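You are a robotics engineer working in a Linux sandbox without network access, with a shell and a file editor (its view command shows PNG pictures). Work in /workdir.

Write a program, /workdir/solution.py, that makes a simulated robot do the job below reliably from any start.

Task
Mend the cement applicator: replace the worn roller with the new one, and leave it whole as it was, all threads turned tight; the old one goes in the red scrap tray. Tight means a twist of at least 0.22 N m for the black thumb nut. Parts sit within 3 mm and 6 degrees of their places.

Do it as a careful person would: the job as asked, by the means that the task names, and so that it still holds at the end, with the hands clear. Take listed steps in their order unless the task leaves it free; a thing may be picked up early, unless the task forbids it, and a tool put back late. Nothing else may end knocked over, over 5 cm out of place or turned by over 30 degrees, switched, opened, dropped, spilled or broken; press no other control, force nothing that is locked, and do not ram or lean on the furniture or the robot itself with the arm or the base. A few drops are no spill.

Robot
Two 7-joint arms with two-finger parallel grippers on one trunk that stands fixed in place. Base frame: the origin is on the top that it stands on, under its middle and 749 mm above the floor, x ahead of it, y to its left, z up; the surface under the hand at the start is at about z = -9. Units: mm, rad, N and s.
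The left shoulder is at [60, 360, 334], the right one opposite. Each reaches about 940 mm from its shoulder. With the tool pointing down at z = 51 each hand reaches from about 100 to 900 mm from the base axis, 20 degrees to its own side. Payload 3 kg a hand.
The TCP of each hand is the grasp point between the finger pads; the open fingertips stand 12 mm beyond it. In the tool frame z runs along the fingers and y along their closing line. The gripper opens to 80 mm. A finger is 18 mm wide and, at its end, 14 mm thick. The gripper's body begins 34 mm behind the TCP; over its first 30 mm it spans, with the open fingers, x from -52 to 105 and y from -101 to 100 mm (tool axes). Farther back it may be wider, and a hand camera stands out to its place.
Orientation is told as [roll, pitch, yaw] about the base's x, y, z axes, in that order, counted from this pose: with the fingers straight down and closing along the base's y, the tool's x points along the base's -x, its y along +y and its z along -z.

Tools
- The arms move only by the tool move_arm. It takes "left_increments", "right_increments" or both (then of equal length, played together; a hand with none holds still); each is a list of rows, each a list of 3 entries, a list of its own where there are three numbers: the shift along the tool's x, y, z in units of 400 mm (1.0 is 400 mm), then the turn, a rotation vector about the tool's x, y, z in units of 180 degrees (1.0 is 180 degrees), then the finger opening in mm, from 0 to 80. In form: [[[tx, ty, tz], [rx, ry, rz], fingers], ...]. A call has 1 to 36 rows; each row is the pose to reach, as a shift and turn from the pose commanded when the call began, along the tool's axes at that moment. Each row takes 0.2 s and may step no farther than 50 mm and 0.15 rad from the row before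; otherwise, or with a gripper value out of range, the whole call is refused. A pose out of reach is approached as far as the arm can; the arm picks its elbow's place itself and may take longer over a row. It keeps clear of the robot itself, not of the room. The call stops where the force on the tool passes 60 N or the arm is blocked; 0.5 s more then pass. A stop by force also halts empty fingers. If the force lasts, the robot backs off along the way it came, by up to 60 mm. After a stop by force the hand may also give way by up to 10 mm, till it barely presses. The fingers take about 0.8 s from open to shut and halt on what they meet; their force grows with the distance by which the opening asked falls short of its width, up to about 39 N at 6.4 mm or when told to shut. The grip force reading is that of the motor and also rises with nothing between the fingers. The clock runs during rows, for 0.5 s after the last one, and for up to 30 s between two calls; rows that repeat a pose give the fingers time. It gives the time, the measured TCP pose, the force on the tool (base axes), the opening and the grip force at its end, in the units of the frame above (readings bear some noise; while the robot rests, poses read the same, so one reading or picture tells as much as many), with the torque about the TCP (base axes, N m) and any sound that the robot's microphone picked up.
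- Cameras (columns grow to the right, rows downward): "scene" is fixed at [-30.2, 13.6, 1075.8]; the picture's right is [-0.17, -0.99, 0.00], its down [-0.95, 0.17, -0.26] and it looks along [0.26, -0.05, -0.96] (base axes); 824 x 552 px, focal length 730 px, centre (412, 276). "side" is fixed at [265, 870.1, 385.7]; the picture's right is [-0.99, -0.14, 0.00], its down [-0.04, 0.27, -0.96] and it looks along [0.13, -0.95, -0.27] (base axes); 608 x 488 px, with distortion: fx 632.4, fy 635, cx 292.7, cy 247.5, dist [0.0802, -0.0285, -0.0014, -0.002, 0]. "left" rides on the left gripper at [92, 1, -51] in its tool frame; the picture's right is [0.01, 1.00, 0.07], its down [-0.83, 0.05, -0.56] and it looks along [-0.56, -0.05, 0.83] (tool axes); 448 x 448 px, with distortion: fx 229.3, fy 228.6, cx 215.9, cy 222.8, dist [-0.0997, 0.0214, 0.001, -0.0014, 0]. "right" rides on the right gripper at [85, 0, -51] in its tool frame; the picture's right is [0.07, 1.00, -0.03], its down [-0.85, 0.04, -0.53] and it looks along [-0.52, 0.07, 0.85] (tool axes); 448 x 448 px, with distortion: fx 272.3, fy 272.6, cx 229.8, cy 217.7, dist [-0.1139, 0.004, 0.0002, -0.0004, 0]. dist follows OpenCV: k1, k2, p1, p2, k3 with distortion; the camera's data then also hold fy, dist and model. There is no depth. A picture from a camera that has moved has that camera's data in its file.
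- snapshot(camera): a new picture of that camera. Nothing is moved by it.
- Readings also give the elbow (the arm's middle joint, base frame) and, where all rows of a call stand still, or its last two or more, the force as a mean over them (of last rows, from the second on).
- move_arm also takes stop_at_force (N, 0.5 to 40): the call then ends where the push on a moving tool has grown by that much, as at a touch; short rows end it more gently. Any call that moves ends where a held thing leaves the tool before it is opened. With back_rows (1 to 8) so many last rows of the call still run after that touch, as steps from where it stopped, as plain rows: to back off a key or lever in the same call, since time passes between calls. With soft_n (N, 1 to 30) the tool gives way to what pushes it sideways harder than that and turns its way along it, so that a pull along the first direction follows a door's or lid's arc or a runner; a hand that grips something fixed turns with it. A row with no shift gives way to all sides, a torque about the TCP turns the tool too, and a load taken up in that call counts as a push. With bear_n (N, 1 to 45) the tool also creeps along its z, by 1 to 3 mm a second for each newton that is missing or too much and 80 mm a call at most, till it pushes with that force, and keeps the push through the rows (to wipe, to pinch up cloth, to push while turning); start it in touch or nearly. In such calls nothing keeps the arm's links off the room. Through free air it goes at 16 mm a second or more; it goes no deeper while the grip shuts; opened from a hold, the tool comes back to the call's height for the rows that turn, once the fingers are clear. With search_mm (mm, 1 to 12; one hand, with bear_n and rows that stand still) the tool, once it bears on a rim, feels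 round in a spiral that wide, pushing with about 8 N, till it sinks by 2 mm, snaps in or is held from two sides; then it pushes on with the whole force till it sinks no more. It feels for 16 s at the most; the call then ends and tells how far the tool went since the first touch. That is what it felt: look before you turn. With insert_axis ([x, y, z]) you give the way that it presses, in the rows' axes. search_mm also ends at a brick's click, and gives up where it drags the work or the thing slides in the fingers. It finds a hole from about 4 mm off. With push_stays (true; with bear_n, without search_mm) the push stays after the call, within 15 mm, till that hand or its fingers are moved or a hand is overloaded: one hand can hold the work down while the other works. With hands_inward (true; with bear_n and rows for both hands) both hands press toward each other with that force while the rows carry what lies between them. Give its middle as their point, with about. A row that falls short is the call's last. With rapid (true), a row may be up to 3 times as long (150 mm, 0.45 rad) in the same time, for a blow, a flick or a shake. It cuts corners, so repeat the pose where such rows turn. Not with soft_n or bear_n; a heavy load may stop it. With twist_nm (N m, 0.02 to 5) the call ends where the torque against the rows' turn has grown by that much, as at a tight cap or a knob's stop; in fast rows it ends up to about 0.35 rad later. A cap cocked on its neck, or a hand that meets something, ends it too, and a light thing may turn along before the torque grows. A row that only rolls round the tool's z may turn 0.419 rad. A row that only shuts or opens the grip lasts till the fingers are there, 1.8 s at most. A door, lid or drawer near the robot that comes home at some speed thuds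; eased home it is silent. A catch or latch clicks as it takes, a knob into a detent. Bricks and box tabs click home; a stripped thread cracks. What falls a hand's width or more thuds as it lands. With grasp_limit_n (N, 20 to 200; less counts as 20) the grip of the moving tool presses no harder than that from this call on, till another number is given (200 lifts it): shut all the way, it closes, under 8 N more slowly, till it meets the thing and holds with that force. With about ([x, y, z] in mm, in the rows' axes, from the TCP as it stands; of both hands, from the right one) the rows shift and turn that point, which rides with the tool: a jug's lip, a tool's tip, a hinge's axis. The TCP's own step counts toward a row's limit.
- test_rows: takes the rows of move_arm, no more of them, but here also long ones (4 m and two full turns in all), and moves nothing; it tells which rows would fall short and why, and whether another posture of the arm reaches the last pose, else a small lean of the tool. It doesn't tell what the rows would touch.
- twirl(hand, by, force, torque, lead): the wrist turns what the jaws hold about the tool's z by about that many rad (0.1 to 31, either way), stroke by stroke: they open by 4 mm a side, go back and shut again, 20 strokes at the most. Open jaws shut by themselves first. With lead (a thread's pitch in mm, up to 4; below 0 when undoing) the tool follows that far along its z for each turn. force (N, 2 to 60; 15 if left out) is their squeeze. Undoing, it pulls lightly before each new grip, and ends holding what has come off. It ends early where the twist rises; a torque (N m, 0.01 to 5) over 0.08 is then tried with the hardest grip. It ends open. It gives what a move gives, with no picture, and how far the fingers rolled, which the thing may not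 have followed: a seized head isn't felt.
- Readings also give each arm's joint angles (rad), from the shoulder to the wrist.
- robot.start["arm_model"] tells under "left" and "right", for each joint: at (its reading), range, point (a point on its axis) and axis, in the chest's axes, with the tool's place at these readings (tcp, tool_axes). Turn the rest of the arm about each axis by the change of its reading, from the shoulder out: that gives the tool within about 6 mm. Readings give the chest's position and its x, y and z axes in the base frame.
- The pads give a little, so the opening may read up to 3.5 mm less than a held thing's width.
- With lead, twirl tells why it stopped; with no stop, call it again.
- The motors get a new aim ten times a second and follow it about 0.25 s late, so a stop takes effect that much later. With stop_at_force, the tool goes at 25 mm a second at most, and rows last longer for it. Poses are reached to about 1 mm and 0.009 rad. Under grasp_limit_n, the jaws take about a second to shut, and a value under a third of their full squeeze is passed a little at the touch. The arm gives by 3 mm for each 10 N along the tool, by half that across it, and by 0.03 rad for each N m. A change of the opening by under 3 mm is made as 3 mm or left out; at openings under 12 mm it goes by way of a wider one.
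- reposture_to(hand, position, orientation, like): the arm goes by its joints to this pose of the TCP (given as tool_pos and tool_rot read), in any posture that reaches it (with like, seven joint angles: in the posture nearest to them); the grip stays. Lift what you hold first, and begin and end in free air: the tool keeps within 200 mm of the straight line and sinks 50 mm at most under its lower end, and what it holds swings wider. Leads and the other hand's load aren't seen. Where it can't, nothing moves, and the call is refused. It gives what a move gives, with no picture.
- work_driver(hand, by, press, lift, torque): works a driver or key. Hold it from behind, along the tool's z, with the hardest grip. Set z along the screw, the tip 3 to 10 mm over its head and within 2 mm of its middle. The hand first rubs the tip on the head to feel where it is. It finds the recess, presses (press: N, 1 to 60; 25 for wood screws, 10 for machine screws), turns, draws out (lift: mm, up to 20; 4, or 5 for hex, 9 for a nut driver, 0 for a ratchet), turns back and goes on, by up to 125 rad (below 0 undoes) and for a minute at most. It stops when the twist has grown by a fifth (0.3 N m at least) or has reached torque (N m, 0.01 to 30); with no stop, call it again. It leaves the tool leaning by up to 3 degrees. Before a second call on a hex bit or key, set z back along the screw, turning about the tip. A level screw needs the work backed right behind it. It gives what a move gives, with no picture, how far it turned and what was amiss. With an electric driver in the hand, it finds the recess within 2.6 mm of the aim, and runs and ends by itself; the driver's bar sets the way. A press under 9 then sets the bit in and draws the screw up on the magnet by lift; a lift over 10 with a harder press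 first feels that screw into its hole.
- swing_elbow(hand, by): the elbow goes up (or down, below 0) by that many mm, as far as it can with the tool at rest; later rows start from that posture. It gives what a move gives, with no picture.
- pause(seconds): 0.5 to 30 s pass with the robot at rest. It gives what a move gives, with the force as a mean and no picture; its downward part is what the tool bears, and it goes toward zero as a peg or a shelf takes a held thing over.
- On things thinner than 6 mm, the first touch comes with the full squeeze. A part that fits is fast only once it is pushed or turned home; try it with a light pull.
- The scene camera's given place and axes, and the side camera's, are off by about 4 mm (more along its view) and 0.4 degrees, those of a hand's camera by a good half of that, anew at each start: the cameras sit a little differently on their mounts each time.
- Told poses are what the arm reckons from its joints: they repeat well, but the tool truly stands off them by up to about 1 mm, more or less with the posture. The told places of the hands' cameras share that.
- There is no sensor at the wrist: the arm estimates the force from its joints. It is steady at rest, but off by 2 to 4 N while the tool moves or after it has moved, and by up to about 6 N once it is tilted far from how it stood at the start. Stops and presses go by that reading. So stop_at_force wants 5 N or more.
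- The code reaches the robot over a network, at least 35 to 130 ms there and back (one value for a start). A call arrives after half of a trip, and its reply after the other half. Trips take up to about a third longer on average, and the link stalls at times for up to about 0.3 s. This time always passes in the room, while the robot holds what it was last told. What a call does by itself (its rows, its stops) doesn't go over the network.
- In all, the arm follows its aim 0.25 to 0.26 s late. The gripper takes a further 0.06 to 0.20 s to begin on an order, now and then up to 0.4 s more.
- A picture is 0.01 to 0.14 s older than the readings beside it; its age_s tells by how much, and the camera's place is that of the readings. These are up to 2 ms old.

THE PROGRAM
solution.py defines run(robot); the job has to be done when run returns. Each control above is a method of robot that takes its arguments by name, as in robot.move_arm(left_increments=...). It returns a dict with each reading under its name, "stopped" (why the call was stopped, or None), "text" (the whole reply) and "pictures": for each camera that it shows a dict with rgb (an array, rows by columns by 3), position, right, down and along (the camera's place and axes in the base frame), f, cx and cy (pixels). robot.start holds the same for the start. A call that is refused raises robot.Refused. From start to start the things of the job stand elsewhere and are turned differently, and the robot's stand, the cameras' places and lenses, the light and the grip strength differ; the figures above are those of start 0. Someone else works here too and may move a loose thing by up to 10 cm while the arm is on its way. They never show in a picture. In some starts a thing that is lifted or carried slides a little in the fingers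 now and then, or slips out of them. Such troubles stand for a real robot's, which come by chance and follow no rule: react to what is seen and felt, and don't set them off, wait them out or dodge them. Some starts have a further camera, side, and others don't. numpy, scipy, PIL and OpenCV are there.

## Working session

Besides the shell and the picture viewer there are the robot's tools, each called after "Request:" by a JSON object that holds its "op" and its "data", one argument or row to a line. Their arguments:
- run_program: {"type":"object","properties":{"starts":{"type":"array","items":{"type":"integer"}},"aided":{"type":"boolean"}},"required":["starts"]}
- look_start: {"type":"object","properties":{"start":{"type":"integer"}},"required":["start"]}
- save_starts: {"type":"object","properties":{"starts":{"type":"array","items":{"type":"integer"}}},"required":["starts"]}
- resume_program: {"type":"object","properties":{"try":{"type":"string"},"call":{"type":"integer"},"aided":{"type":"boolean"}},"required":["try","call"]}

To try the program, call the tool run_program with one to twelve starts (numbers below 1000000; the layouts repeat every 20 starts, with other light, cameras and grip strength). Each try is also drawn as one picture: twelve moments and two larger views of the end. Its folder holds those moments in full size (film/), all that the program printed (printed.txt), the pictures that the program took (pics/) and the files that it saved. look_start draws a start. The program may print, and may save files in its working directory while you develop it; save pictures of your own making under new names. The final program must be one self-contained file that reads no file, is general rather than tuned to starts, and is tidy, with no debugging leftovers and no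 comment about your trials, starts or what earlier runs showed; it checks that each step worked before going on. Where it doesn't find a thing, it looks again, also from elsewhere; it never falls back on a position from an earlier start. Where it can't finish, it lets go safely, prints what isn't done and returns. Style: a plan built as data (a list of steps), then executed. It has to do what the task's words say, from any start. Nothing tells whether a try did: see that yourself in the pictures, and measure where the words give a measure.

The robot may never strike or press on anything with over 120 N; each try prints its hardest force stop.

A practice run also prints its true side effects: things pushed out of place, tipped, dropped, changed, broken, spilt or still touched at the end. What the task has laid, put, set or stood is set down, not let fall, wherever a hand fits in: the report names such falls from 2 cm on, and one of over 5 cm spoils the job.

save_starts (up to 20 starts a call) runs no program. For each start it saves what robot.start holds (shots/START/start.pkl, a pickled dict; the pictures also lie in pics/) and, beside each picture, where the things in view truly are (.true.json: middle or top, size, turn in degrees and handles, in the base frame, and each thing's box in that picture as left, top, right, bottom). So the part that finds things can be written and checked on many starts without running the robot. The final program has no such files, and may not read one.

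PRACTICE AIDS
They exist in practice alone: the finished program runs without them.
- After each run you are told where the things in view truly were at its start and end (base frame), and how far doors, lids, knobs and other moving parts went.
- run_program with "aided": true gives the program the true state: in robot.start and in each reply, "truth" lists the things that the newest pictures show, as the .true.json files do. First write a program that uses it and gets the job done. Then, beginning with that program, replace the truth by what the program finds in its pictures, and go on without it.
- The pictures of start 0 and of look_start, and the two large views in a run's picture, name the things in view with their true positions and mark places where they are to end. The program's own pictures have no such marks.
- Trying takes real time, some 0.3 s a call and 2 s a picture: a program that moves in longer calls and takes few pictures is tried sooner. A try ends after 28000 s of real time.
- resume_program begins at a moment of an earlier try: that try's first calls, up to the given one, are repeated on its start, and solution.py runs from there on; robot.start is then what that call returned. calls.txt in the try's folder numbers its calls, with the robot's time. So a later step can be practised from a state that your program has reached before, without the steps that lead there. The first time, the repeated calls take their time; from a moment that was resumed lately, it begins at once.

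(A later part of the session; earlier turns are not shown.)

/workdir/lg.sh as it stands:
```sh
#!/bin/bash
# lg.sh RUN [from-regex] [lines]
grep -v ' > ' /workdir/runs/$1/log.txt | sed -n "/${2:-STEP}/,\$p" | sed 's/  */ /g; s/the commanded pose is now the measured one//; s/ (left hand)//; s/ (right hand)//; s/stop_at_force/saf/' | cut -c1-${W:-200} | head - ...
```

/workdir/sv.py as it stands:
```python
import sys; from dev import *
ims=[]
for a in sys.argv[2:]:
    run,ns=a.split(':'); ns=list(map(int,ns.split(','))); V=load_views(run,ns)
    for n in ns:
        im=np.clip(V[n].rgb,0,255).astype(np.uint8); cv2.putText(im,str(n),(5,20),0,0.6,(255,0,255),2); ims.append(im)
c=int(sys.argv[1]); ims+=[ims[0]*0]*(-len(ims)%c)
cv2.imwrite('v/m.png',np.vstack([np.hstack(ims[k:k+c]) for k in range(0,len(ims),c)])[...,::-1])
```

View /workdir/v/m.png

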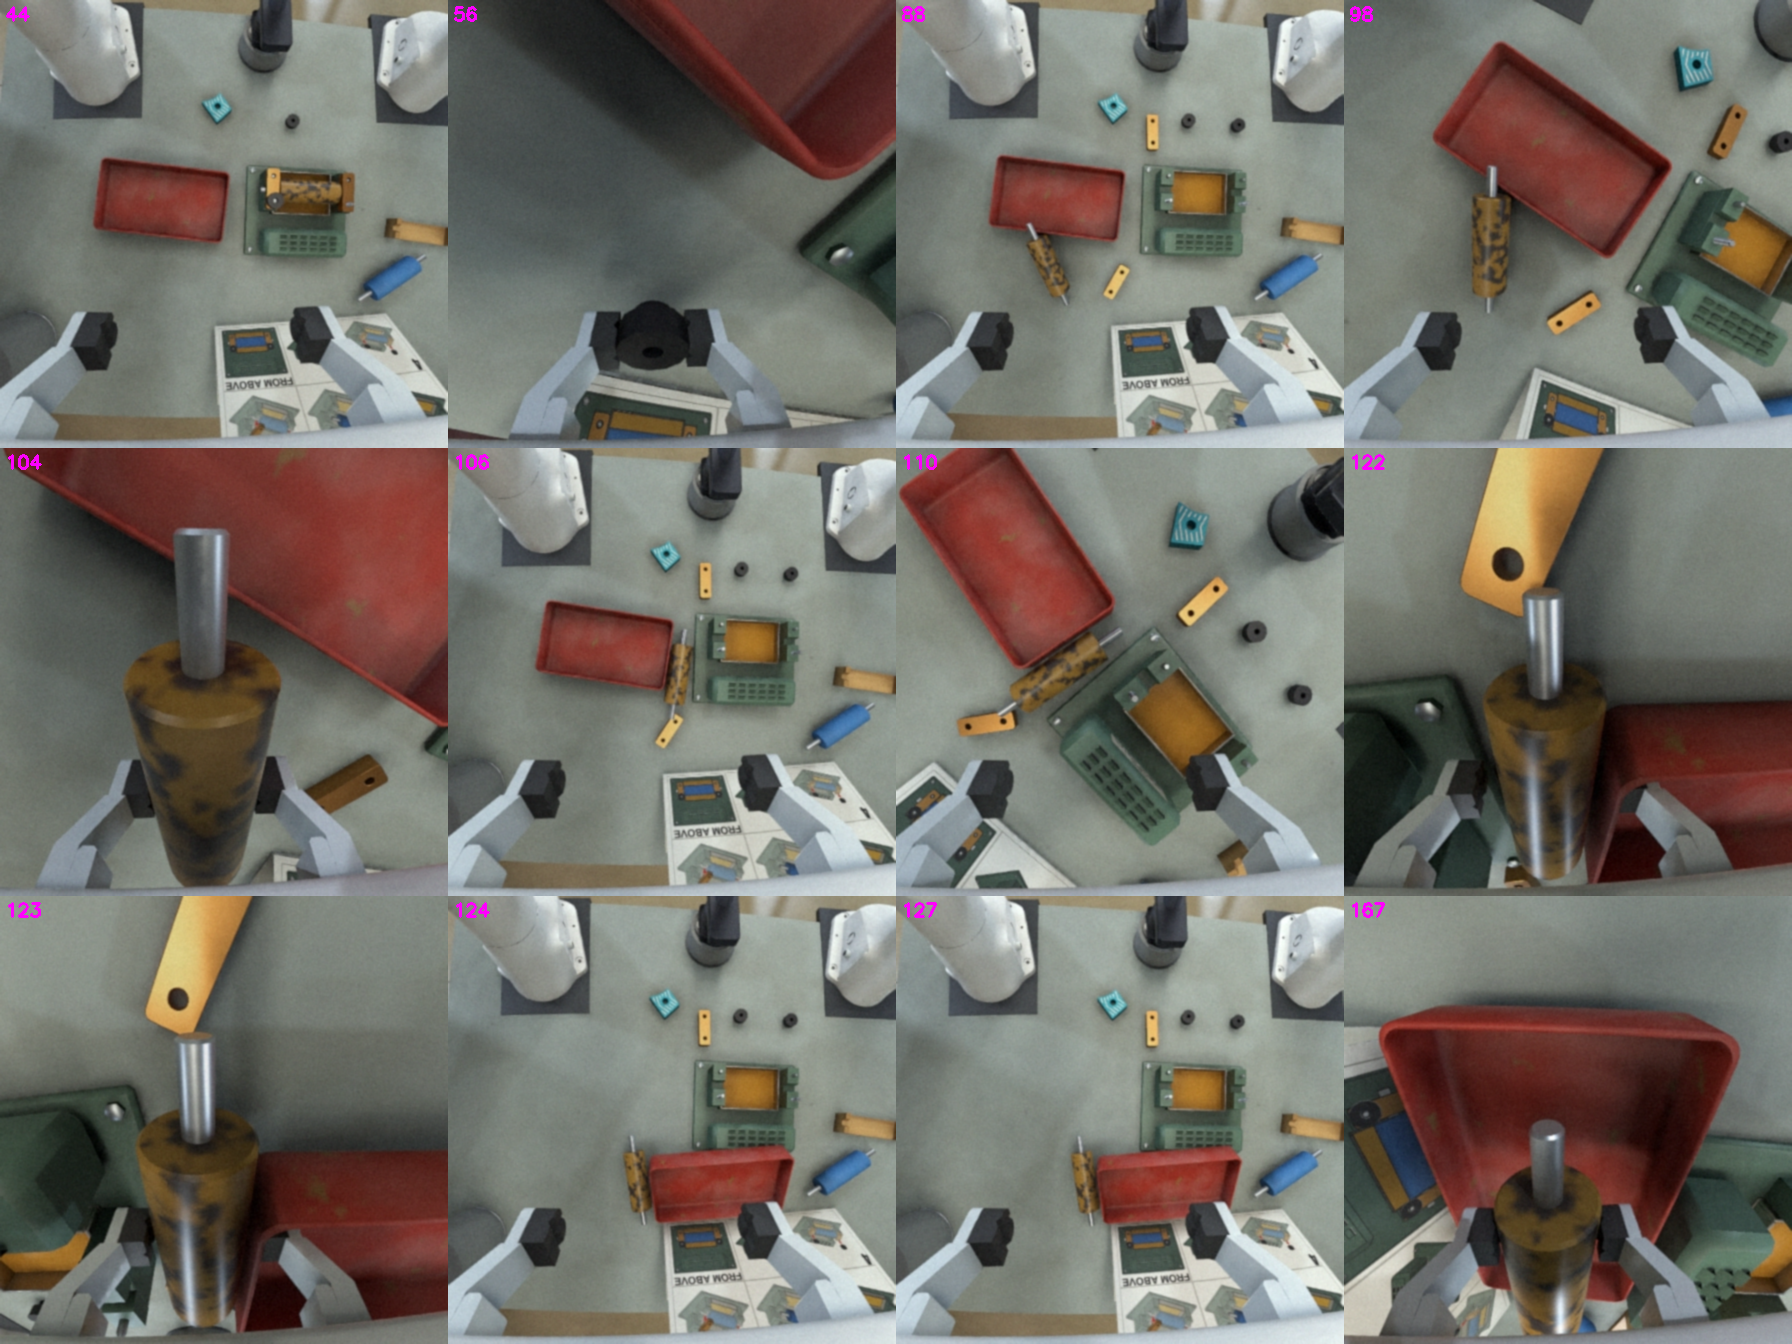

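```bash
cd /workdir && for s in 19 6 9 13 14 15 1; do echo == $s; cat runs/017_start$s/printed.txt | cut -c1-120 | uniq -c| head -30; done;  W=190 ./lg.sh 017_start19 "STEP *drop . *.* nut" 2000 | grep -v "choose_spots\|< search\|< pick\|< fetch\|! fetch\|! pick Trouble('no pose\|< bring_over\|confirm \.\|! set_down\|! recover\|places" | sed -n 1,75p
```

```text
== 19
      1 mode left
      1  drop left nut: no pose of the hand for the left nut is clear and in reach
      3  drop left nut: the left nut has shifted in the fingers
      1  finish left nut: the hand met something on its way to the left nut
      1  finish left nut: the left nut is not where it was
      1  finish left nut: the hand met something on its way to the left nut
      1  finish left nut: the left nut is not where it was
      1 The applicator is mended, and the worn roller is in the scrap tray.
== 6
      1 mode right
      1  drop right nut: the right nut is not where it was
      2  drop right nut: the right nut has shifted in the fingers
      1  drop right nut: something lies where the right nut was to go
      1  finish right nut: the right nut slipped out of the fingers
      1 The applicator is mended, and the worn roller is in the scrap tray.
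== 9
      1 mode right
      1 take off right nut: the right nut slipped out of the fingers
      1  drop right cap: the right cap slipped out of the fingers
      4  drop right cap: the hand met something on its way to the right cap
      1  finish right nut: the right nut is not where it was
      1 The applicator is mended, and the worn roller is in the scrap tray.
== 13
      1 mode right
      4  drop right cap: no pose of the hand for the right cap is clear and in reach
      1  drop right nut: the hand met something on its way to the right nut
      1  drop right nut: the right nut slipped out of the fingers
      2  drop right nut: the right nut is not where it was
      1 The applicator is mended, and the worn roller is in the scrap tray.
== 14
      1 mode right
      4  drop right cap: no pose of the hand for the right cap is clear and in reach
      1  drop right nut: the right nut is not where it was
      1 The applicator is mended, and the worn roller is in the scrap tray.
== 15
      1 mode left
      1 take off left nut: the left nut slipped out of the fingers
      1  drop left nut: the left nut is not where it was
      3  drop left nut: no pose of the hand for the left nut is clear and in reach
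      1 The applicator is mended, and the worn roller is in the scrap tray.
== 1
      1 mode right
      1  drop right cap: no pose of the hand for the right cap is clear and in reach
      1  drop right cap: the right cap is not where it was
      1  finish right cap: the right cap is not where it was
      1  finish right nut: no pose of the hand for the right nut is clear and in reach
      1 The applicator is mended, and the worn roller is in the scrap tray.
 725.5 c333 v110 STEP drop left nut cpu 75
 747.5 c342 v113 < best_pose (left,[161.99 3.64 15.97] y127.7 zx-0.0 zy0.0) tests 9
 780.8 c361 v119 < measure_in_hand . [ 0.25 0.1 -6.2 ] y22.0 zx-0.7 zy0.3 w29.3 marks n1 max0.92 last0.92 TRUE [162.0, 4.0, 44.0] y8.0 t0 err [0.15 0.52 0.41]
 780.8 c361 v119 RECOVERED left nut attempts 1
 785.8 c363 v119 # move_arm {} heard: thud [346.6, 86.1, 129.1] [0.6, 2.2, -0.1] 39.2 j [ 0.03 0.73 -0.6 ]
 785.8 c363 v119 DROPPED left nut [346.46 85.81 129.19] y111.9 zx-0.0 zy0.0
 787.2 c364 v119 STEP drop left nut cpu 78
 822.9 c382 v128 < examine . [279.4 98.07 9.46] y-2.4 zx0.0 zy0.0 t180 marks n70 max0.84 last0.84 TRUE [280.0, 98.0, 9.0] y160.0 t180 err [-0.6 0.07 0.46]
 822.9 c383 v128 < best_pose (left,[279.4 98.07 14.96] y122.4 zx-0.0 zy0.0) tests 10
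 873.3 c403 v134 < measure_in_hand . [ 0.09 0.14 -5.02] y56.5 zx0.2 zy0.3 w29.9 marks n75 max0.76 last0.19 TRUE [279.0, 98.0, 44.0] y160.0 t180 err [0.26 0.39 0.38]
 873.3 c404 v134 < best_pose (left,[367.49 129.84 14.6 ] y-150.0 zx-0.0 zy-0.0) tests 11
 881.7 c406 v135 < measure_in_hand . [-0.19 0.09 -5.33] y56.4 zx0.6 zy0.9 w29.9 marks n1 max0.77 last0.77 TRUE [368.0, 130.0, 44.0] y-113.0 t180 err [-0.21 0.38 0.47]
 884.8 c410 v136 < measure_in_hand . [ 0.03 -0.02 -5.45] y56.4 zx0.6 zy0.8 w29.9 marks n75 max0.79 last0.22 TRUE [368.0, 130.0, 29.0] y-113.0 t179 err [-0.01 0.09 0.45]
 889.2 c411 v136 # move_arm {'saf': 6.0} stopped in row 15: touch [368.1, 130.0, 15.3] [0.6, 2.7, 0.1] 29.9 j [-1.48 2.37 0.24]
 889.2 c411 v136 < lower 0.27 F[0.6, 2.7, 0.1] [368.1 130. 15.3] y-150.3 zx0.4 zy0.2
 898.9 c415 v136 # reposture_to {'hand': 'left'} [395.4, 109.9, 419.0] [-0.3, 1.0, 0.0] 79.9 j [ 0.6 0.04 -0. ]
 932.2 c433 v145 < examine . [367.74 130.34 9.21] y-5.0 zx0.7 zy0.8 t179 marks n67 max0.83 last0.82 
 932.2 c434 v145 < best_pose (left,[367.78 130.29 14.81] y-143.6 zx-21.2 zy0.0) tests 12
 978.0 c452 v151 < measure_in_hand . [-2.73 -0.07 -4.64] y-45.3 zx-15.3 zy14.3 w29.0 marks n1 max0.78 last0.78 TRUE [367.0, 130.0, 44.0] y-114.0 t180 err [0.75 0.32 0.79]
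 986.1 c455 v151 # reposture_to {'hand': 'left'} [397.4, 110.2, 420.5] [1.4, 2.2, 0.3] 29.0 j [ 0.59 0.04 -0.02]
 986.1 c469 v151 ! best_pose Trouble('no pose of the hand for the left nut is clear and in reach')
 986.1 c469 v151 ! bring_over Trouble('no pose of the hand for the left nut is clear and in reach')
 986.1 c472 v151 < best_pose (left,[ 157.28 -140.42 17.78] y-60.0 zx51.6 zy-0.0) tests 30
 1001.0 c475 v152 < measure_in_hand . [-2.59 0.23 -4.3 ] y-45.4 zx-15.2 zy14.2 w29.0 marks n1 max0.78 last0.78 TRUE [160.0, -145.0, 52.0] y2.0 t107 err [-0.22 0.87 0.06]
 1003.3 c478 v153 < measure_in_hand . [-2.56 0.25 -4.69] y-45.5 zx-15.3 zy14.2 w29.0 marks n1 max0.79 last0.79 TRUE [160.0, -146.0, 37.0] y3.0 t107 err [ 0.13 0.92 -0.08]
 1007.6 c479 v153 # move_arm {'saf': 6.0} stopped in row 17: touch [158.0, -140.7, 16.1] [0.9, 1.2, -0.5] 28.2 j [ 1.03 0.36 -0.34]
 1007.6 c479 v153 < lower -1.83 F[0.9, 1.2, -0.5] [ 158. -140.7 16.1] y-59.4 zx51.9 zy0.2
 1033.3 c489 v156 # move_arm {} left hand out of reach, approached as far as the arm can: row 12 (row 12: the arm would meet the other arm; short by 5.0 mm and 0.017 rad) [205.7, -152.9, 281
 1034.3 c491 v157 # move_arm {} left hand out of reach, approached as far as the arm can: row 2 (row 2: the arm would meet the other arm; short by 11.0 mm and 0.035 rad) [206.0, -152.8, 282.
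 1051.5 c500 v162 < examine . [ 159.05 -143.01 14.51] y29.6 zx-42.8 zy47.2 t90 marks n67 max0.91 last0.91 TRUE [159.0, -143.0, 14.0] y30.0 t90 err [ 0.05 -0.01 0.51]
 1051.5 c501 v162 < best_pose (left,[ 160.88 -146.21 17.7 ] y-60.2 zx-21.2 zy0.0) tests 31
 1106.4 c521 v168 < measure_in_hand . [ 2.61 0.18 -5.42] y-110.1 zx-38.7 zy42.4 w28.2 marks n1 max0.86 last0.86 TRUE [159.0, -143.0, 49.0] y30.0 t90 err [-0.15 0.44 -0.29]
 1106.4 c522 v168 < best_pose (left,[362.37 133.65 16.89] y-150.0 zx51.6 zy-0.0) tests 32
 1124.9 c526 v169 < measure_in_hand . [ 1.55 0.42 -4.49] y-109.2 zx-39.1 zy42.8 w28.2 marks n1 max0.8 last0.8 TRUE [360.0, 132.0, 46.0] y6.0 t17 err [0.36 0.48 1.01]
 1128.2 c530 v170 < measure_in_hand . [ 0.91 0.25 -7.64] y-122.4 zx-29.8 zy32.4 w28.2 marks n75 max0.51 last0.06 TRUE [360.0, 132.0, 30.0] y7.0 t16 err [-2.31 -0.66 -0.55]
 1128.2 c530 v170 ! bring_over Trouble('the left nut has shifted in the fingers')
 1131.3 c536 v170 < best_pose (left,[160.25 -27.53 15.36] y-90.0 zx47.0 zy0.0) tests 37
 1148.5 c539 v171 < measure_in_hand . [ 2.22 -0.13 -5.65] y-111.8 zx-37.9 zy41.4 w28.2 marks n23 max0.78 last0.78 TRUE [160.0, -30.0, 44.0] y66.0 t22 err [ 0.23 -0.4 -0.49]
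 1148.5 c539 v171 ! bring_over Trouble('the left nut has shifted in the fingers')
 1151.1 c541 v171 < best_pose (left,[505.07 349.14 16.47] y-150.0 zx51.6 zy-0.0) tests 38
 1167.3 c544 v172 < measure_in_hand . [ 1.65 0.04 -4.03] y-110.5 zx-38.5 zy42.1 w28.2 marks n1 max0.78 last0.78 TRUE [502.0, 348.0, 46.0] y6.0 t17 err [0.33 0.38 1.7 ]
 1170.6 c548 v173 < measure_in_hand . [ 2.28 0.14 -7.02] y-117.1 zx-34.5 zy37.6 w28.2 marks n75 max0.51 last0.03 TRUE [502.0, 347.0, 30.0] y7.0 t15 err [-1.04 -0.14 -0.54]
 1174.5 c552 v174 < measure_in_hand . [ 1.33 0.15 -4.29] y-109.2 zx-39.1 zy42.8 w28.2 marks n3 max0.81 last0.81 TRUE [504.0, 348.0, 32.0] y5.0 t25 err [-0.3 0.13 1.38]
 1178.0 c556 v175 < measure_in_hand . [ 2.72 -0.22 -6.49] y-114.7 zx-36.2 zy39.5 w28.2 marks n75 max0.49 last0.04 TRUE [502.0, 346.0, 30.0] y6.0 t14 err [-0.45 0.3 -1.17]
 1181.9 c560 v176 < measure_in_hand . [ 1.21 -0.14 -4.32] y-110.4 zx-38.5 zy42.1 w28.2 marks n1 max0.8 last0.8 TRUE [503.0, 348.0, 32.0] y6.0 t21 err [-0.17 0.3 1.58]
 1185.2 c563 v176 ! bring_over Trouble('the left nut has shifted in the fingers')
 1187.6 c565 v176 < best_pose (left,[382.63 395.14 15.04] y180.0 zx51.6 zy-0.0) tests 39
 1192.0 c567 v177 < measure_in_hand . [ 1.48 -0.03 -4.49] y-109.8 zx-38.8 zy42.4 w28.2 marks n1 max0.91 last0.91 TRUE [380.0, 394.0, 44.0] y-23.0 t17 err [ 0.11 -0.04 1.34]
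 1195.1 c571 v178 < measure_in_hand . [ 1.2 0.24 -3.97] y-109.8 zx-38.8 zy42.4 w28.2 marks n1 max0.82 last0.82 TRUE [380.0, 394.0, 31.0] y-23.0 t16 err [0.09 0.73 1.02]
 1199.2 c572 v178 # move_arm {'saf': 6.0} stopped in row 16: touch [382.3, 394.6, 16.2] [-0.4, 1.1, 2.7] 28.2 j [-1.31 1.15 0.72]
 1200.5 c573 v178 # move_arm {'saf': 6.0} stopped in row 4: touch [382.3, 394.6, 16.2] [-0.4, 1.6, 1.9] 28.2 j [-1.31 1.14 0.72]
 1200.5 c573 v178 < lower 1.42 F[-0.4, 1.6, 1.9] [382.3 394.6 16.2] y179.9 zx52.3 zy-0.1
 1215.6 c579 v179 # reposture_to {'hand': 'left'} [480.0, 381.2, 420.3] [0.8, 1.4, -1.3] 80.1 j [-0.05 0. 0. ]
 1246.4 c595 v187 < examine . [381.68 394.37 9.48] y93.6 zx0.0 zy-0.0 t0 marks n71 max0.95 last0.95 TRUE [382.0, 394.0, 9.0] y-22.0 t0 err [-0.32 0.37 0.48]
 1246.4 c596 v187 < best_pose (left,[381.68 394.37 15.98] y171.4 zx-0.0 zy0.0) tests 40
 1292.7 c615 v193 < measure_in_hand . [-0.07 0.02 -7.16] y104.3 zx0.1 zy0.6 w29.5 marks n1 max0.83 last0.83 TRUE [382.0, 395.0, 44.0] y-23.0 t1 err [-0.67 -0.16 0.14]
 1292.7 c615 v193 RECOVERED left nut attempts 3
 1299.6 c617 v193 # move_arm {} heard: thud [342.4, 97.4, 127.4] [0.9, 1.4, 0.3] 39.4 j [ 0.44 0.24 -1.36]
 1299.6 c617 v193 DROPPED left nut [343.37 97.36 126.63] y83.0 zx-7.3 zy-10.5
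 1301.0 c618 v193 STEP drop left nut cpu 140
 1338.7 c636 v202 < examine . [213.74 72.05 9.28] y-173.0 zx-0.2 zy-0.8 t179 marks n66 max0.8 last0.8 TRUE [214.0, 72.0, 9.0] y36.0 t180 err [-0.26 0.05 0.28]
 1338.7 c638 v202 < best_pose (left,[213.75 72. 14.94] y-160.6 zx-21.2 zy0.0) tests 42
 1388.2 c658 v208 < measure_in_hand . [-1.46 0.18 -4.11] y165.3 zx20.2 zy-4.8 w28.4 marks n1 max0.83 last0.83 TRUE [213.0, 71.0, 44.0] y44.0 t179 err [0.86 0.81 0.94]
 1388.2 c659 v208 < best_pose (left,[354.12 137.32 18.49] y180.0 zx51.6 zy-0.0) tests 43
 1395.8 c661 v209 < measure_in_hand . [-2.13 -0.09 -3.98] y165.0 zx20.5 zy-4.8 w28.4 marks n1 max0.85 last0.85 TRUE [350.0, 137.0, 52.0] y56.0 t108 err [0.05 0.6 0.49]
 1399.1 c665 v210 < measure_in_hand . [-2.16 0.12 -4.28] y164.8 zx20.6 zy-4.8 w28.4 marks n1 max0.79 last0.79 TRUE [350.0, 137.0, 36.0] y57.0 t107 err [-0.1 0.69 0.12]
 1403.1 c666 v210 # move_arm {'saf': 6.0} stopped in row 17: touch [355.5, 137.0, 17.4] [0.9, 0.9, 1.7] 28.4 j [0.17 0.29 0.31]
 1403.1 c666 v210 < lower -0.69 F[0.9, 0.9, 1.7] [355.5 137. 17.4] y-179.3 zx51.5 zy0.2
 1440.4 c686 v219 < examine . [353.55 137.49 14.68] y-79.5 zx-90.0 zy0.0 t90 marks n71 max0.91 last0.9 TRUE [354.0, 137.0, 14.0] y89.0 t90 err [-0.45 0.49 0.68]
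 1440.4 c687 v219 < best_pose (left,[349.86 137.51 17.49] y179.6 zx-0.0 zy0.0) tests 44
 1484.1 c705 v225 < measure_in_hand . [ 4.25 0.1 -3.4 ] y-179.9 zx-89.7 zy0.0 w28.2 marks n1 max0.93 last0.93 TRUE [354.0, 137.0, 49.0] y90.0 t90 err [-0.45 0.7 0.2 ]
 1484.1 c706 v225 < best_pose (left,[157.78 -36.37 18.14] y120.0 zx-0.0 zy-0.0) tests 45
 1490.7 c708 v226 < measure_in_hand . [ 4.47 0.03 -3.24] y-179.9 zx-89.6 zy0.0 w28.2 marks n1 max0.89 last0.89 TRUE [159.0, -40.0, 48.0] y30.0 t90 err [0.27 0.26 0.55]
 1494.0 c712 v227 < measure_in_hand . [ 4.39 -0.11 -3.59] y180.0 zx-89.1 zy0.0 w28.2 marks n1 max0.91 last0.91 TRUE [160.0, -41.0, 34.0] y29.0 t90 err [0.41 0.42 0.34]
 1498.0 c713 v227 # move_arm {'saf': 6.0} stopped in row 17: touch [157.1, -37.2, 17.5] [1.0, 1.4, 0.6] 28.2 j [0.67 0.47 1.02]
```

```bash
cd /workdir && F='choose_spots\|< search\|< pick\|< fetch\|! fetch\|! pick Trouble(.no pose\|< bring_over\|confirm \.\|! set_down\|! recover\|places\|measure_in\|lower'; W=190 ./lg.sh 017_start19 "STEP *finish left nut" 2000 | grep -v "$F" | sed -n 1,22p; echo; W=190 ./lg.sh 017_start9 "STEP" 2000 | grep -v "$F" | grep -B4 "met something" | head -14; echo;  W=190 ./lg.sh 017_start15 "STEP" 2000 | grep -v "$F" | grep -B2 "no pose" | head -5; echo;  W=190 ./lg.sh 017_start1 "STEP" 2000 | grep -v "$F" | grep -B3 "no pose" | head -10; tail -3 runs/017_start15/reach.txt | cut -c1-400
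```

```text
 1708.8 c811 v259 STEP finish left nut cpu 194
 1724.4 c818 v262 # move_arm {} left hand out of reach, approached as far as the arm can: row 12 (row 12: the arm would meet the other arm; short by 18.0 mm and 0.07 rad) [229.5, -227.0, 277
 1726.4 c820 v263 # move_arm {} left hand out of reach, approached as far as the arm can: row 5 (row 5: the arm is stretched; short by 29.0 mm and 0.07 rad) [217.3, -307.6, 238.3] [1.9, 2.9,
 1736.1 c826 v266 # move_arm {} left hand out of reach, approached as far as the arm can: row 7 (row 7: the arm would meet the other arm; short by 0.0 mm and 0.087 rad) [191.0, -252.2, 121.7
 1737.8 c828 v267 # move_arm {} left hand out of reach, approached as far as the arm can: row 5 (row 5: the arm would meet the other arm; short by 0.0 mm and 0.087 rad) [191.0, -252.2, 121.7
 1738.5 c829 v267 # move_arm {} left hand out of reach, approached as far as the arm can: row 1 (row 1: the arm would meet the other arm; short by 0.0 mm and 0.105 rad) [191.0, -252.2, 121.7
 1738.5 c830 v268 < examine . [ 181.45 -264.48 9.47] y-174.3 zx-0.0 zy-0.0 t180 marks n70 max0.85 last0.83 TRUE [181.0, -265.0, 9.0] y-102.0 t180 err [0.45 0.52 0.47]
 1752.6 c867 v268 # move_arm {} left hand out of reach, approached as far as the arm can: row 1 (row 1: the arm would meet the other arm; short by 5.0 mm and 0.0 rad) [191.0, -252.2, 121.7] 
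 1763.6 c870 v268 < best_pose (right,[ 185.37 -264.7 18.97] y176.8 zx51.6 zy0.0) tests 86
 1785.8 c882 v272 # move_arm {'saf': 6.0} stopped in row 12: touch [197.9, -266.2, 29.6] [2.2, -0.6, 3.1] 44.0 j [0.06 0.24 0.09]
 1786.9 c883 v272 # move_arm {'saf': 6.0} stopped in row 3: touch [198.1, -266.2, 29.6] [2.1, -0.2, 2.3] 44.0 j [0.06 0.24 0.09]
 1786.9 c883 v272 ! pick Trouble('the hand met something on its way to the left nut')
 1805.6 c892 v275 < best_pose (left,[ 181.76 -264.84 15.33] y7.8 zx-21.2 zy0.0) tests 87
 1836.8 c909 v280 ! confirm Trouble('the left nut is not where it was')
 1836.8 c909 v280 ! pick Trouble('the left nut is not where it was')
 1860.1 c918 v283 # move_arm {} left hand out of reach, approached as far as the arm can: row 13 (row 13: the arm would meet the other arm; short by 34.0 mm and 0.122 rad) [230.3, -231.4, 27
 1861.2 c920 v284 # move_arm {} left hand out of reach, approached as far as the arm can: row 2 (row 2: the arm would meet the other arm; short by 11.0 mm and 0.035 rad) [230.7, -232.1, 277.
 1867.4 c924 v286 # move_arm {} left hand out of reach, approached as far as the arm can: row 17 (row 17: the arm would meet the other arm; short by 5.0 mm and 0.052 rad) [188.8, -258.5, 122
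 1868.9 c926 v287 # move_arm {} left hand out of reach, approached as far as the arm can: row 4 (row 4: the arm would meet the other arm; short by 1.0 mm and 0.087 rad) [188.8, -258.5, 122.8
 1870.6 c928 v288 # move_arm {} left hand out of reach, approached as far as the arm can: row 5 (row 5: the arm would meet the other arm; short by 0.0 mm and 0.07 rad) [188.8, -258.6, 122.4]
 1872.2 c929 v288 # move_arm {} left hand out of reach, approached as far as the arm can: row 5 (row 5: the arm would meet the other arm; short by 0.0 mm and 0.105 rad) [187.9, -257.7, 121.8
 1872.2 c930 v289 < examine . [ 181.51 -264.37 9.48] y14.3 zx0.0 zy0.0 t180 marks n72 max0.83 last0.83 TRUE [181.0, -265.0, 9.0] y-102.0 t180 err [0.51 0.63 0.48]

 707.2 c327 v109 < examine . [ 366.14 -162.5 5.43] y55.8 zx0.0 zy0.0 t0 marks n62 max0.96 last0.93 TRUE [366.0, -163.0, 5.0] y146.0 t0 err [0.14 0.5 0.43]
 707.2 c328 v109 < best_pose (right,[ 382.68 -138.17 13.6 ] y-124.2 zx-0.0 zy0.0) tests 7
 746.5 c341 v113 # move_arm {'saf': 6.0} stopped in row 11: touch [382.4, -138.8, 29.9] [-0.4, 0.5, 0.2] 36.7 j [-0.1 0.51 0.3 ]
 747.7 c342 v113 # move_arm {'saf': 6.0} stopped in row 3: touch [382.5, -139.0, 29.8] [0.2, -1.1, 1.6] 36.7 j [-0.1 0.51 0.3 ]
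 747.7 c342 v113 ! pick Trouble('the hand met something on its way to the right cap')
 766.1 c351 v116 # reposture_to {'hand': 'right'} [362.3, -68.2, 420.2] [0.9, -0.4, -1.6] 79.9 j [ 0.68 0.08 -0.03]
 772.2 c353 v116 < best_pose (left,[ 382.34 -138.17 13.59] y55.9 zx0.0 zy-0.0) tests 8
 796.9 c365 v120 # move_arm {'saf': 6.0} stopped in row 12: touch [381.1, -138.4, 29.5] [-1.3, 0.4, 0.0] 36.4 j [ 0.44 0.54 -0.72]
 798.2 c366 v120 # move_arm {'saf': 6.0} stopped in row 3: touch [381.4, -138.4, 29.5] [-1.4, 1.8, 6.5] 36.4 j [ 0.44 0.54 -0.72]
 798.2 c366 v120 ! pick Trouble('the hand met something on its way to the right cap')
 819.9 c376 v123 < best_pose (right,[ 383.22 -136.81 15.48] y-124.0 zx8.6 zy0.0) tests 9
 844.3 c388 v127 # move_arm {'saf': 6.0} stopped in row 12: touch [385.1, -134.7, 31.0] [1.3, 0.3, 0.7] 36.9 j [ 0.62 -0.01 -0.24]
 845.9 c389 v127 # move_arm {'saf': 6.0} stopped in row 5: touch [385.0, -134.4, 31.0] [0.4, 0.7, 0.6] 36.9 j [ 0.62 -0.01 -0.24]
 845.9 c389 v127 ! pick Trouble('the hand met something on its way to the right cap')

 1161.1 c525 v182 ! pick Trouble('the left nut is not where it was')
 1203.2 c544 v191 < examine . [150.6 405.5 6.35] y174.1 zx-44.3 zy3.2 t136 marks n67 max0.58 last0.49 
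 1221.3 c663 v191 ! best_pose Trouble('no pose of the hand for the left nut is clear and in reach')
 1238.9 c667 v192 # reposture_to {'hand': 'left'} [469.6, 457.6, 419.5] [-0.5, -0.3, 0.7] 79.8 j [-0.3 0.05 -0.03]
 1281.0 c689 v203 < examine . [152.1 401.55 8.16] y176.3 zx-41.8 zy1.4 t138 marks n68 max0.67 last0.41 

 1027.2 c480 v156 # move_arm {} right hand out of reach, approached as far as the arm can: row 1 (row 1: the arm would meet the other arm; short by 5.0 mm and 0.105 rad) [159.3, 104.7, 68.1]
 1031.1 c481 v156 # move_arm {} right hand out of reach, approached as far as the arm can: row 16 (row 16: the arm would meet the robot's body; short by 3.0 mm and 0.07 rad) [234.0, 85.6, 10
 1031.1 c482 v157 < examine . [296.22 95.2 17.6 ] y-5.2 zx-21.4 zy-2.4 t22 marks n58 max0.91 last0.75 TRUE [296.0, 127.0, 65.0] y-87.0 t0 err [ 0.22 -31.8 -47.4 ]
 1031.1 c482 v157 ! best_pose Trouble('no pose of the hand for the right cap is clear and in reach')
--
 2041.6 c951 v314 STEP finish right nut cpu 229
 2059.7 c960 v318 # move_arm {} right hand out of reach, approached as far as the arm can: row 6 (row 6: the arm is stretched; short by 7.0 mm and 0.0 rad) [647.7, -2.5, 234.6] [-1.5, -1.5, 
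 2078.2 c969 v323 < examine . [556.06 -50.51 3.46] y-32.7 zx-46.4 zy17.9 t52 marks n66 max0.9 last0.89 TRUE [556.0, -51.0, 4.0] y-172.0 t52 err [ 0.06 0.49 -0.54]
 2078.2 c969 v323 ! best_pose Trouble('no pose of the hand for the right nut is clear and in reach')
943 left hand would fall short: row 8, 9, 10 (row 8: the arm would meet the robot's body; short by 3.0 mm and 0.0 rad; no clear posture reaches the last pose from here)
944 left hand would fall short: row 10 (row 10: the arm would meet the robot's body; short by 16.0 mm and 0.0 rad; no clear posture reaches the last pose from here; it does with the tool turned by [-0.192, 0.105, 0.14] rad about the base axes)
945 left hand would fall short: row 9, 10 (row 9: the arm would meet the robot's body; short by 26.0 mm and 0.0 rad; no clear posture reaches the last pose from here; it does with the tool turned by [-0.017, 0.436, 0.297] rad about the base axes)
```

View /workdir/runs/017_start19/film.png

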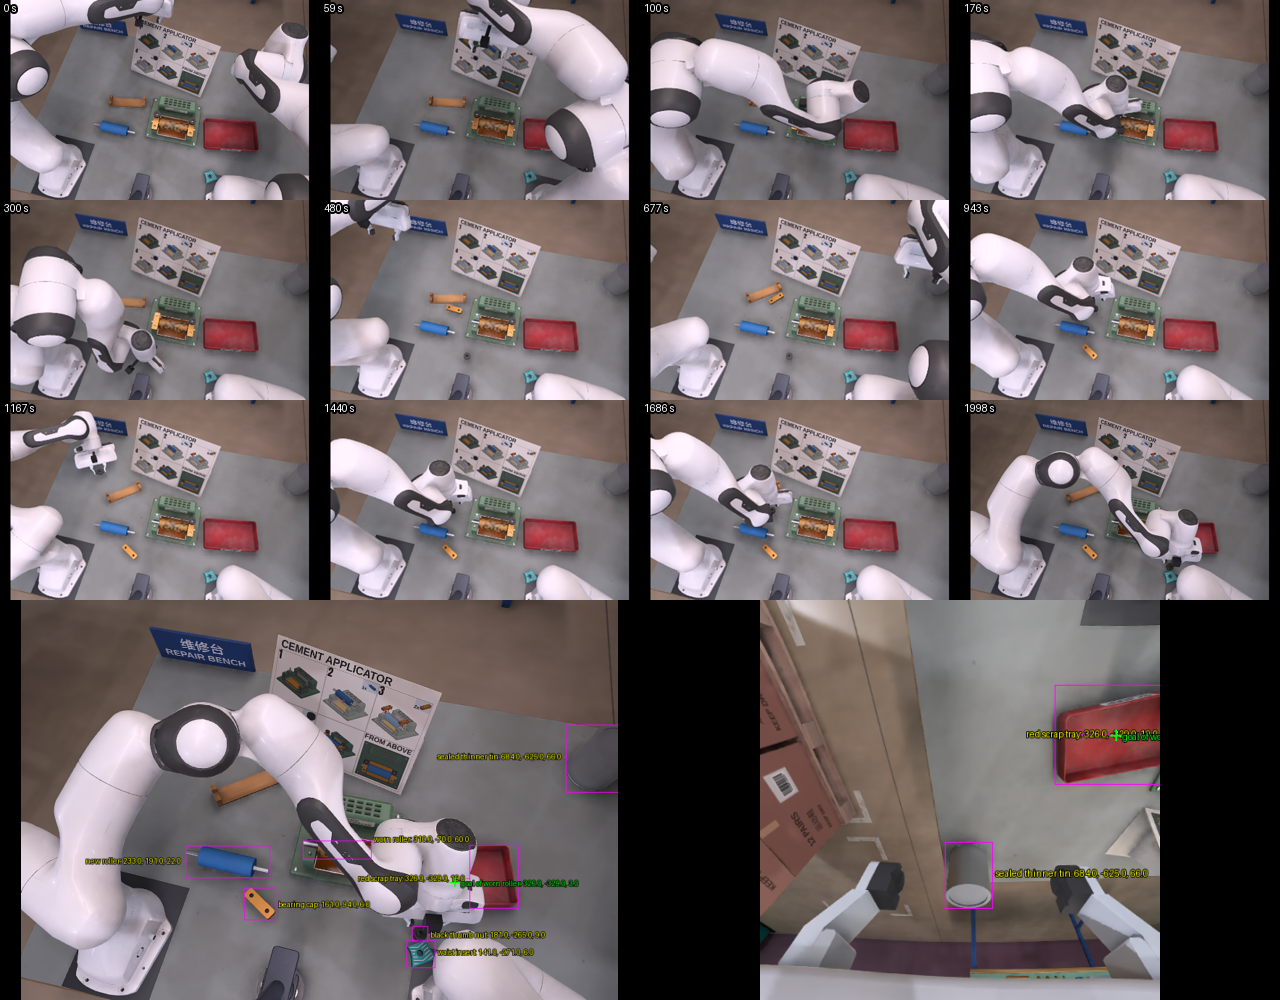

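```bash
cd /workdir && F='choose_spots\|< search\|< pick\|< fetch\|! fetch\|! pick Trouble(.no pose\|< bring_over\|confirm \.\|! set_down\|! recover\|places\|lower'; W=170 ./lg.sh 017_start19 "STEP *drop left cap" 2000 | grep -v "$F" | sed -n 7,24p; cat t_gr.py t_srch.py | head -70;  python3 sv.py 4 017_start9:104,113,114,120 017_start19:66,74,75,80
```

```text
 456.9 c215 v71 < examine . [363.53 133.81 6.53] y85.9 zx-0.0 zy-0.0 t0 marks n62 max0.93 last0.93 TRUE [364.0, 134.0, 6.0] y-4.0 t180 err [-0.47 -0.19 0.53]
 456.9 c216 v71 < best_pose (left,[361.34 103.38 15.09] y85.9 zx-0.0 zy0.0) tests 5
 509.8 c236 v77 < measure_in_hand . [-30.1 0.01 -7.93] y179.8 zx-0.5 zy-0.0 w24.9 marks n1 max0.93 last0.93 TRUE [364.0, 134.0, 42.0] y-4.0 t180 err [-0.02 0.14 0.13]
 509.8 c236 v77 RECOVERED left cap attempts 1
 516.0 c238 v77 # move_arm {} heard: thud [211.7, -3.4, 137.6] [0.7, 2.5, 0.9] 34.8 j [0.15 1.05 0.52]
 516.0 c238 v77 DROPPED left cap [211.18 -3.2 137.91] y126.6 zx34.8 zy11.8
 517.4 c239 v77 STEP drop left cap cpu 45
 555.0 c257 v86 < examine . [151.13 47.75 6.59] y52.4 zx0.0 zy-0.0 t0 marks n62 max0.96 last0.96 TRUE [151.0, 47.0, 6.0] y-38.0 t0 err [0.13 0.75 0.59]
 575.8 c260 v86 < best_pose (right,[169.74 71.93 15.15] y-127.6 zx-0.0 zy-0.0) tests 6
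 605.4 c279 v92 < measure_in_hand . [-31.1 0.07 -9. ] y-0.4 zx0.6 zy-0.0 w24.9 marks n1 max0.86 last0.86 TRUE [152.0, 47.0, 41.0] y-38.0 t0 err [-0.25 0.9 -0.37]
 605.4 c279 v92 RECOVERED left cap attempts 1
 613.1 c281 v92 # move_arm {} heard: thud [339.2, 65.5, 128.2] [0.8, 1.9, -1.3] 34.8 j [ 0.91 0.31 -0.61]
 613.1 c281 v92 DROPPED left cap [339.11 66.56 128.01] y-48.3 zx47.2 zy12.9
 614.5 c282 v92 STEP finish left cap cpu 57
 633.2 c291 v96 # move_arm {} right hand out of reach, approached as far as the arm can: row 4 (row 4: the arm is stretched; short by 34.0 mm and 0.035 rad) [501.9, 168.9
 651.4 c300 v101 < examine . [421.73 140.39 6.48] y-41.0 zx0.0 zy0.0 t0 marks n62 max0.96 last0.94 TRUE [421.0, 140.0, 6.0] y49.0 t0 err [0.73 0.39 0.48]
 651.4 c301 v101 < best_pose (right,[398.71 160.42 15.03] y-41.0 zx0.0 zy-0.0) tests 7
 707.6 c322 v107 < measure_in_hand . [-31.15 -0.43 -8.7 ] y-179.7 zx-0.2 zy-0.0 w24.9 marks n1 max0.94 last0.94 TRUE [422.0, 140.0, 41.0] y48.0 t0 err [ 0.79 0.44 -0.3 ]
from t_srch import *
def grasp(R,part):
    R.arms={}
    for h in HANDS:
        a=Arm.__new__(Arm); a.name,a.side,a.holding=h,SIDE[h],None; a.shoulder=np.array([60,360*SIDE[h]]); a.reaches=lambda *x:True; R.arms[h]=a
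    R.use=lambda h:R.arms[h]; t=time.time()
    try: arm,tool=R.best_pose(part,grasps_of(part),HANDS)
    except Trouble as e: print(e); return
    ih=as_gripped(part,level(part,inverse(tool)@part.pose,up=(0,0,-1)))
    print(part.name,arm.name,place_of(tool),'z',tool[:3,2],'inhand',place_of(ih),'w',round(part.width(ih)),'lay',[(round(u,1),round(tilt_of(part,l@ih),2)) for u,l in ways_to_lay(part,ih)],round(time.time()-t,1))
if __name__=='__main__':
    v=load_views('016_start13',[73])[73]; R=repair_at('016_start13',v); p=R.parts['left cap']; p.state='loose'; S=resize(R.scale)
    for att in (np.eye(4),turn(x=1.57),turn(y=1.57),turn(y=0.5),turn(y=0.5)@turn(x=1.57),turn(x=0.7)):
        p.pose=level(p,p.resting(att@S,(422,168,R.floor))); grasp(R,p)
    p.pose=R.frame@p.seat; p.state='seated'; grasp(R,p)
    v=load_views('016_start1',[40])[40]; R=repair_at('016_start1',v); p=R.parts['left nut']; p.state='loose'; S=resize(R.scale)
    p.pose=shift(481.4,225,8.3)@turn(z=0.3)@turn(y=2.22)@S; grasp(R,p)
    for a in (0,0.9,1.57,3.14): p.pose=p.resting(turn(y=a)@S,(400,215,R.floor)); grasp(R,p)
from dev import *
import types
def repair_at(run, v, step=6):
    st=pickle.loads(bytes.fromhex(open(f'runs/{run}/states.txt').read().split('\n')[step].split()[-1]))
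    R=Repair.__new__(Repair); R.frame=v.d['frame']; R.parts=make_parts(); R.tray=st['tray']
    R.furniture=dict(leaflet=(LEAFLET,st['foot']),tray=(tray_walls(st['tray'][1]),st['tray'][0]))
    for n,(s,p,h) in v.d['parts'].items(): R.parts[n].state,R.parts[n].pose,R.parts[n].in_hand=s,p,h
    return R
def true_of(v,name,pt):
    key=name if 'roller' in name else name.split()[1]
    c=[t for t in v.d['truth'] or [] if key in t['name'] and 'centre' in t]
    t=min(c,key=lambda t:length(np.array(t['centre'])-pt)) if c else None
    return t and (t['centre'],t['yaw'],t['tilt'])
def test(run,name,old,new,over,beside,oldpose=None):
    V=load_views(run,old+new+over+beside); R=repair_at(run,V[over[0]]); part=R.parts[name]; part.state='lost'
    if old: part.pose=V[old[0]].d['parts'][name][1]
    t=time.time()
    clues=[R.clue(V[n],part,V[old[k]] if old else None) for k,n in enumerate(new)]
    pl=likely_places(clues,part,R.frame,R.bodies_round(part)); print(run,name,np.array(pl[:4]).round().tolist(),round(time.time()-t,1))
    R.views_over=lambda *a:[V[n] for n in over]; R.views_beside=lambda *a:[V[n] for n in beside]
    r=R.examine(None,part,pl[0],clues,0.5)
    print('   ',bool(r),place_of(part.pose),round(heading_of(part.pose)*57.3),round(tilt_of(part,part.pose)*57.3),true_of(V[over[1]],name,pl[0]),round(time.time()-t,1))
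if __name__=='__main__':
    test('016_start13','left cap',[68,69],[107,108],[73,74,75],[73,75])
    test('016_start1','left nut',[28,29],[140,141],[37,38,39],[40,41,42])
    test('016_start9','worn roller',[82,83],[103,104],[89,90,91],[])
    for s in (1,2,8,9,11,13,17,18): test(f'016_start{s}','new roller',[],[28,29],[25,26,27],[])
```

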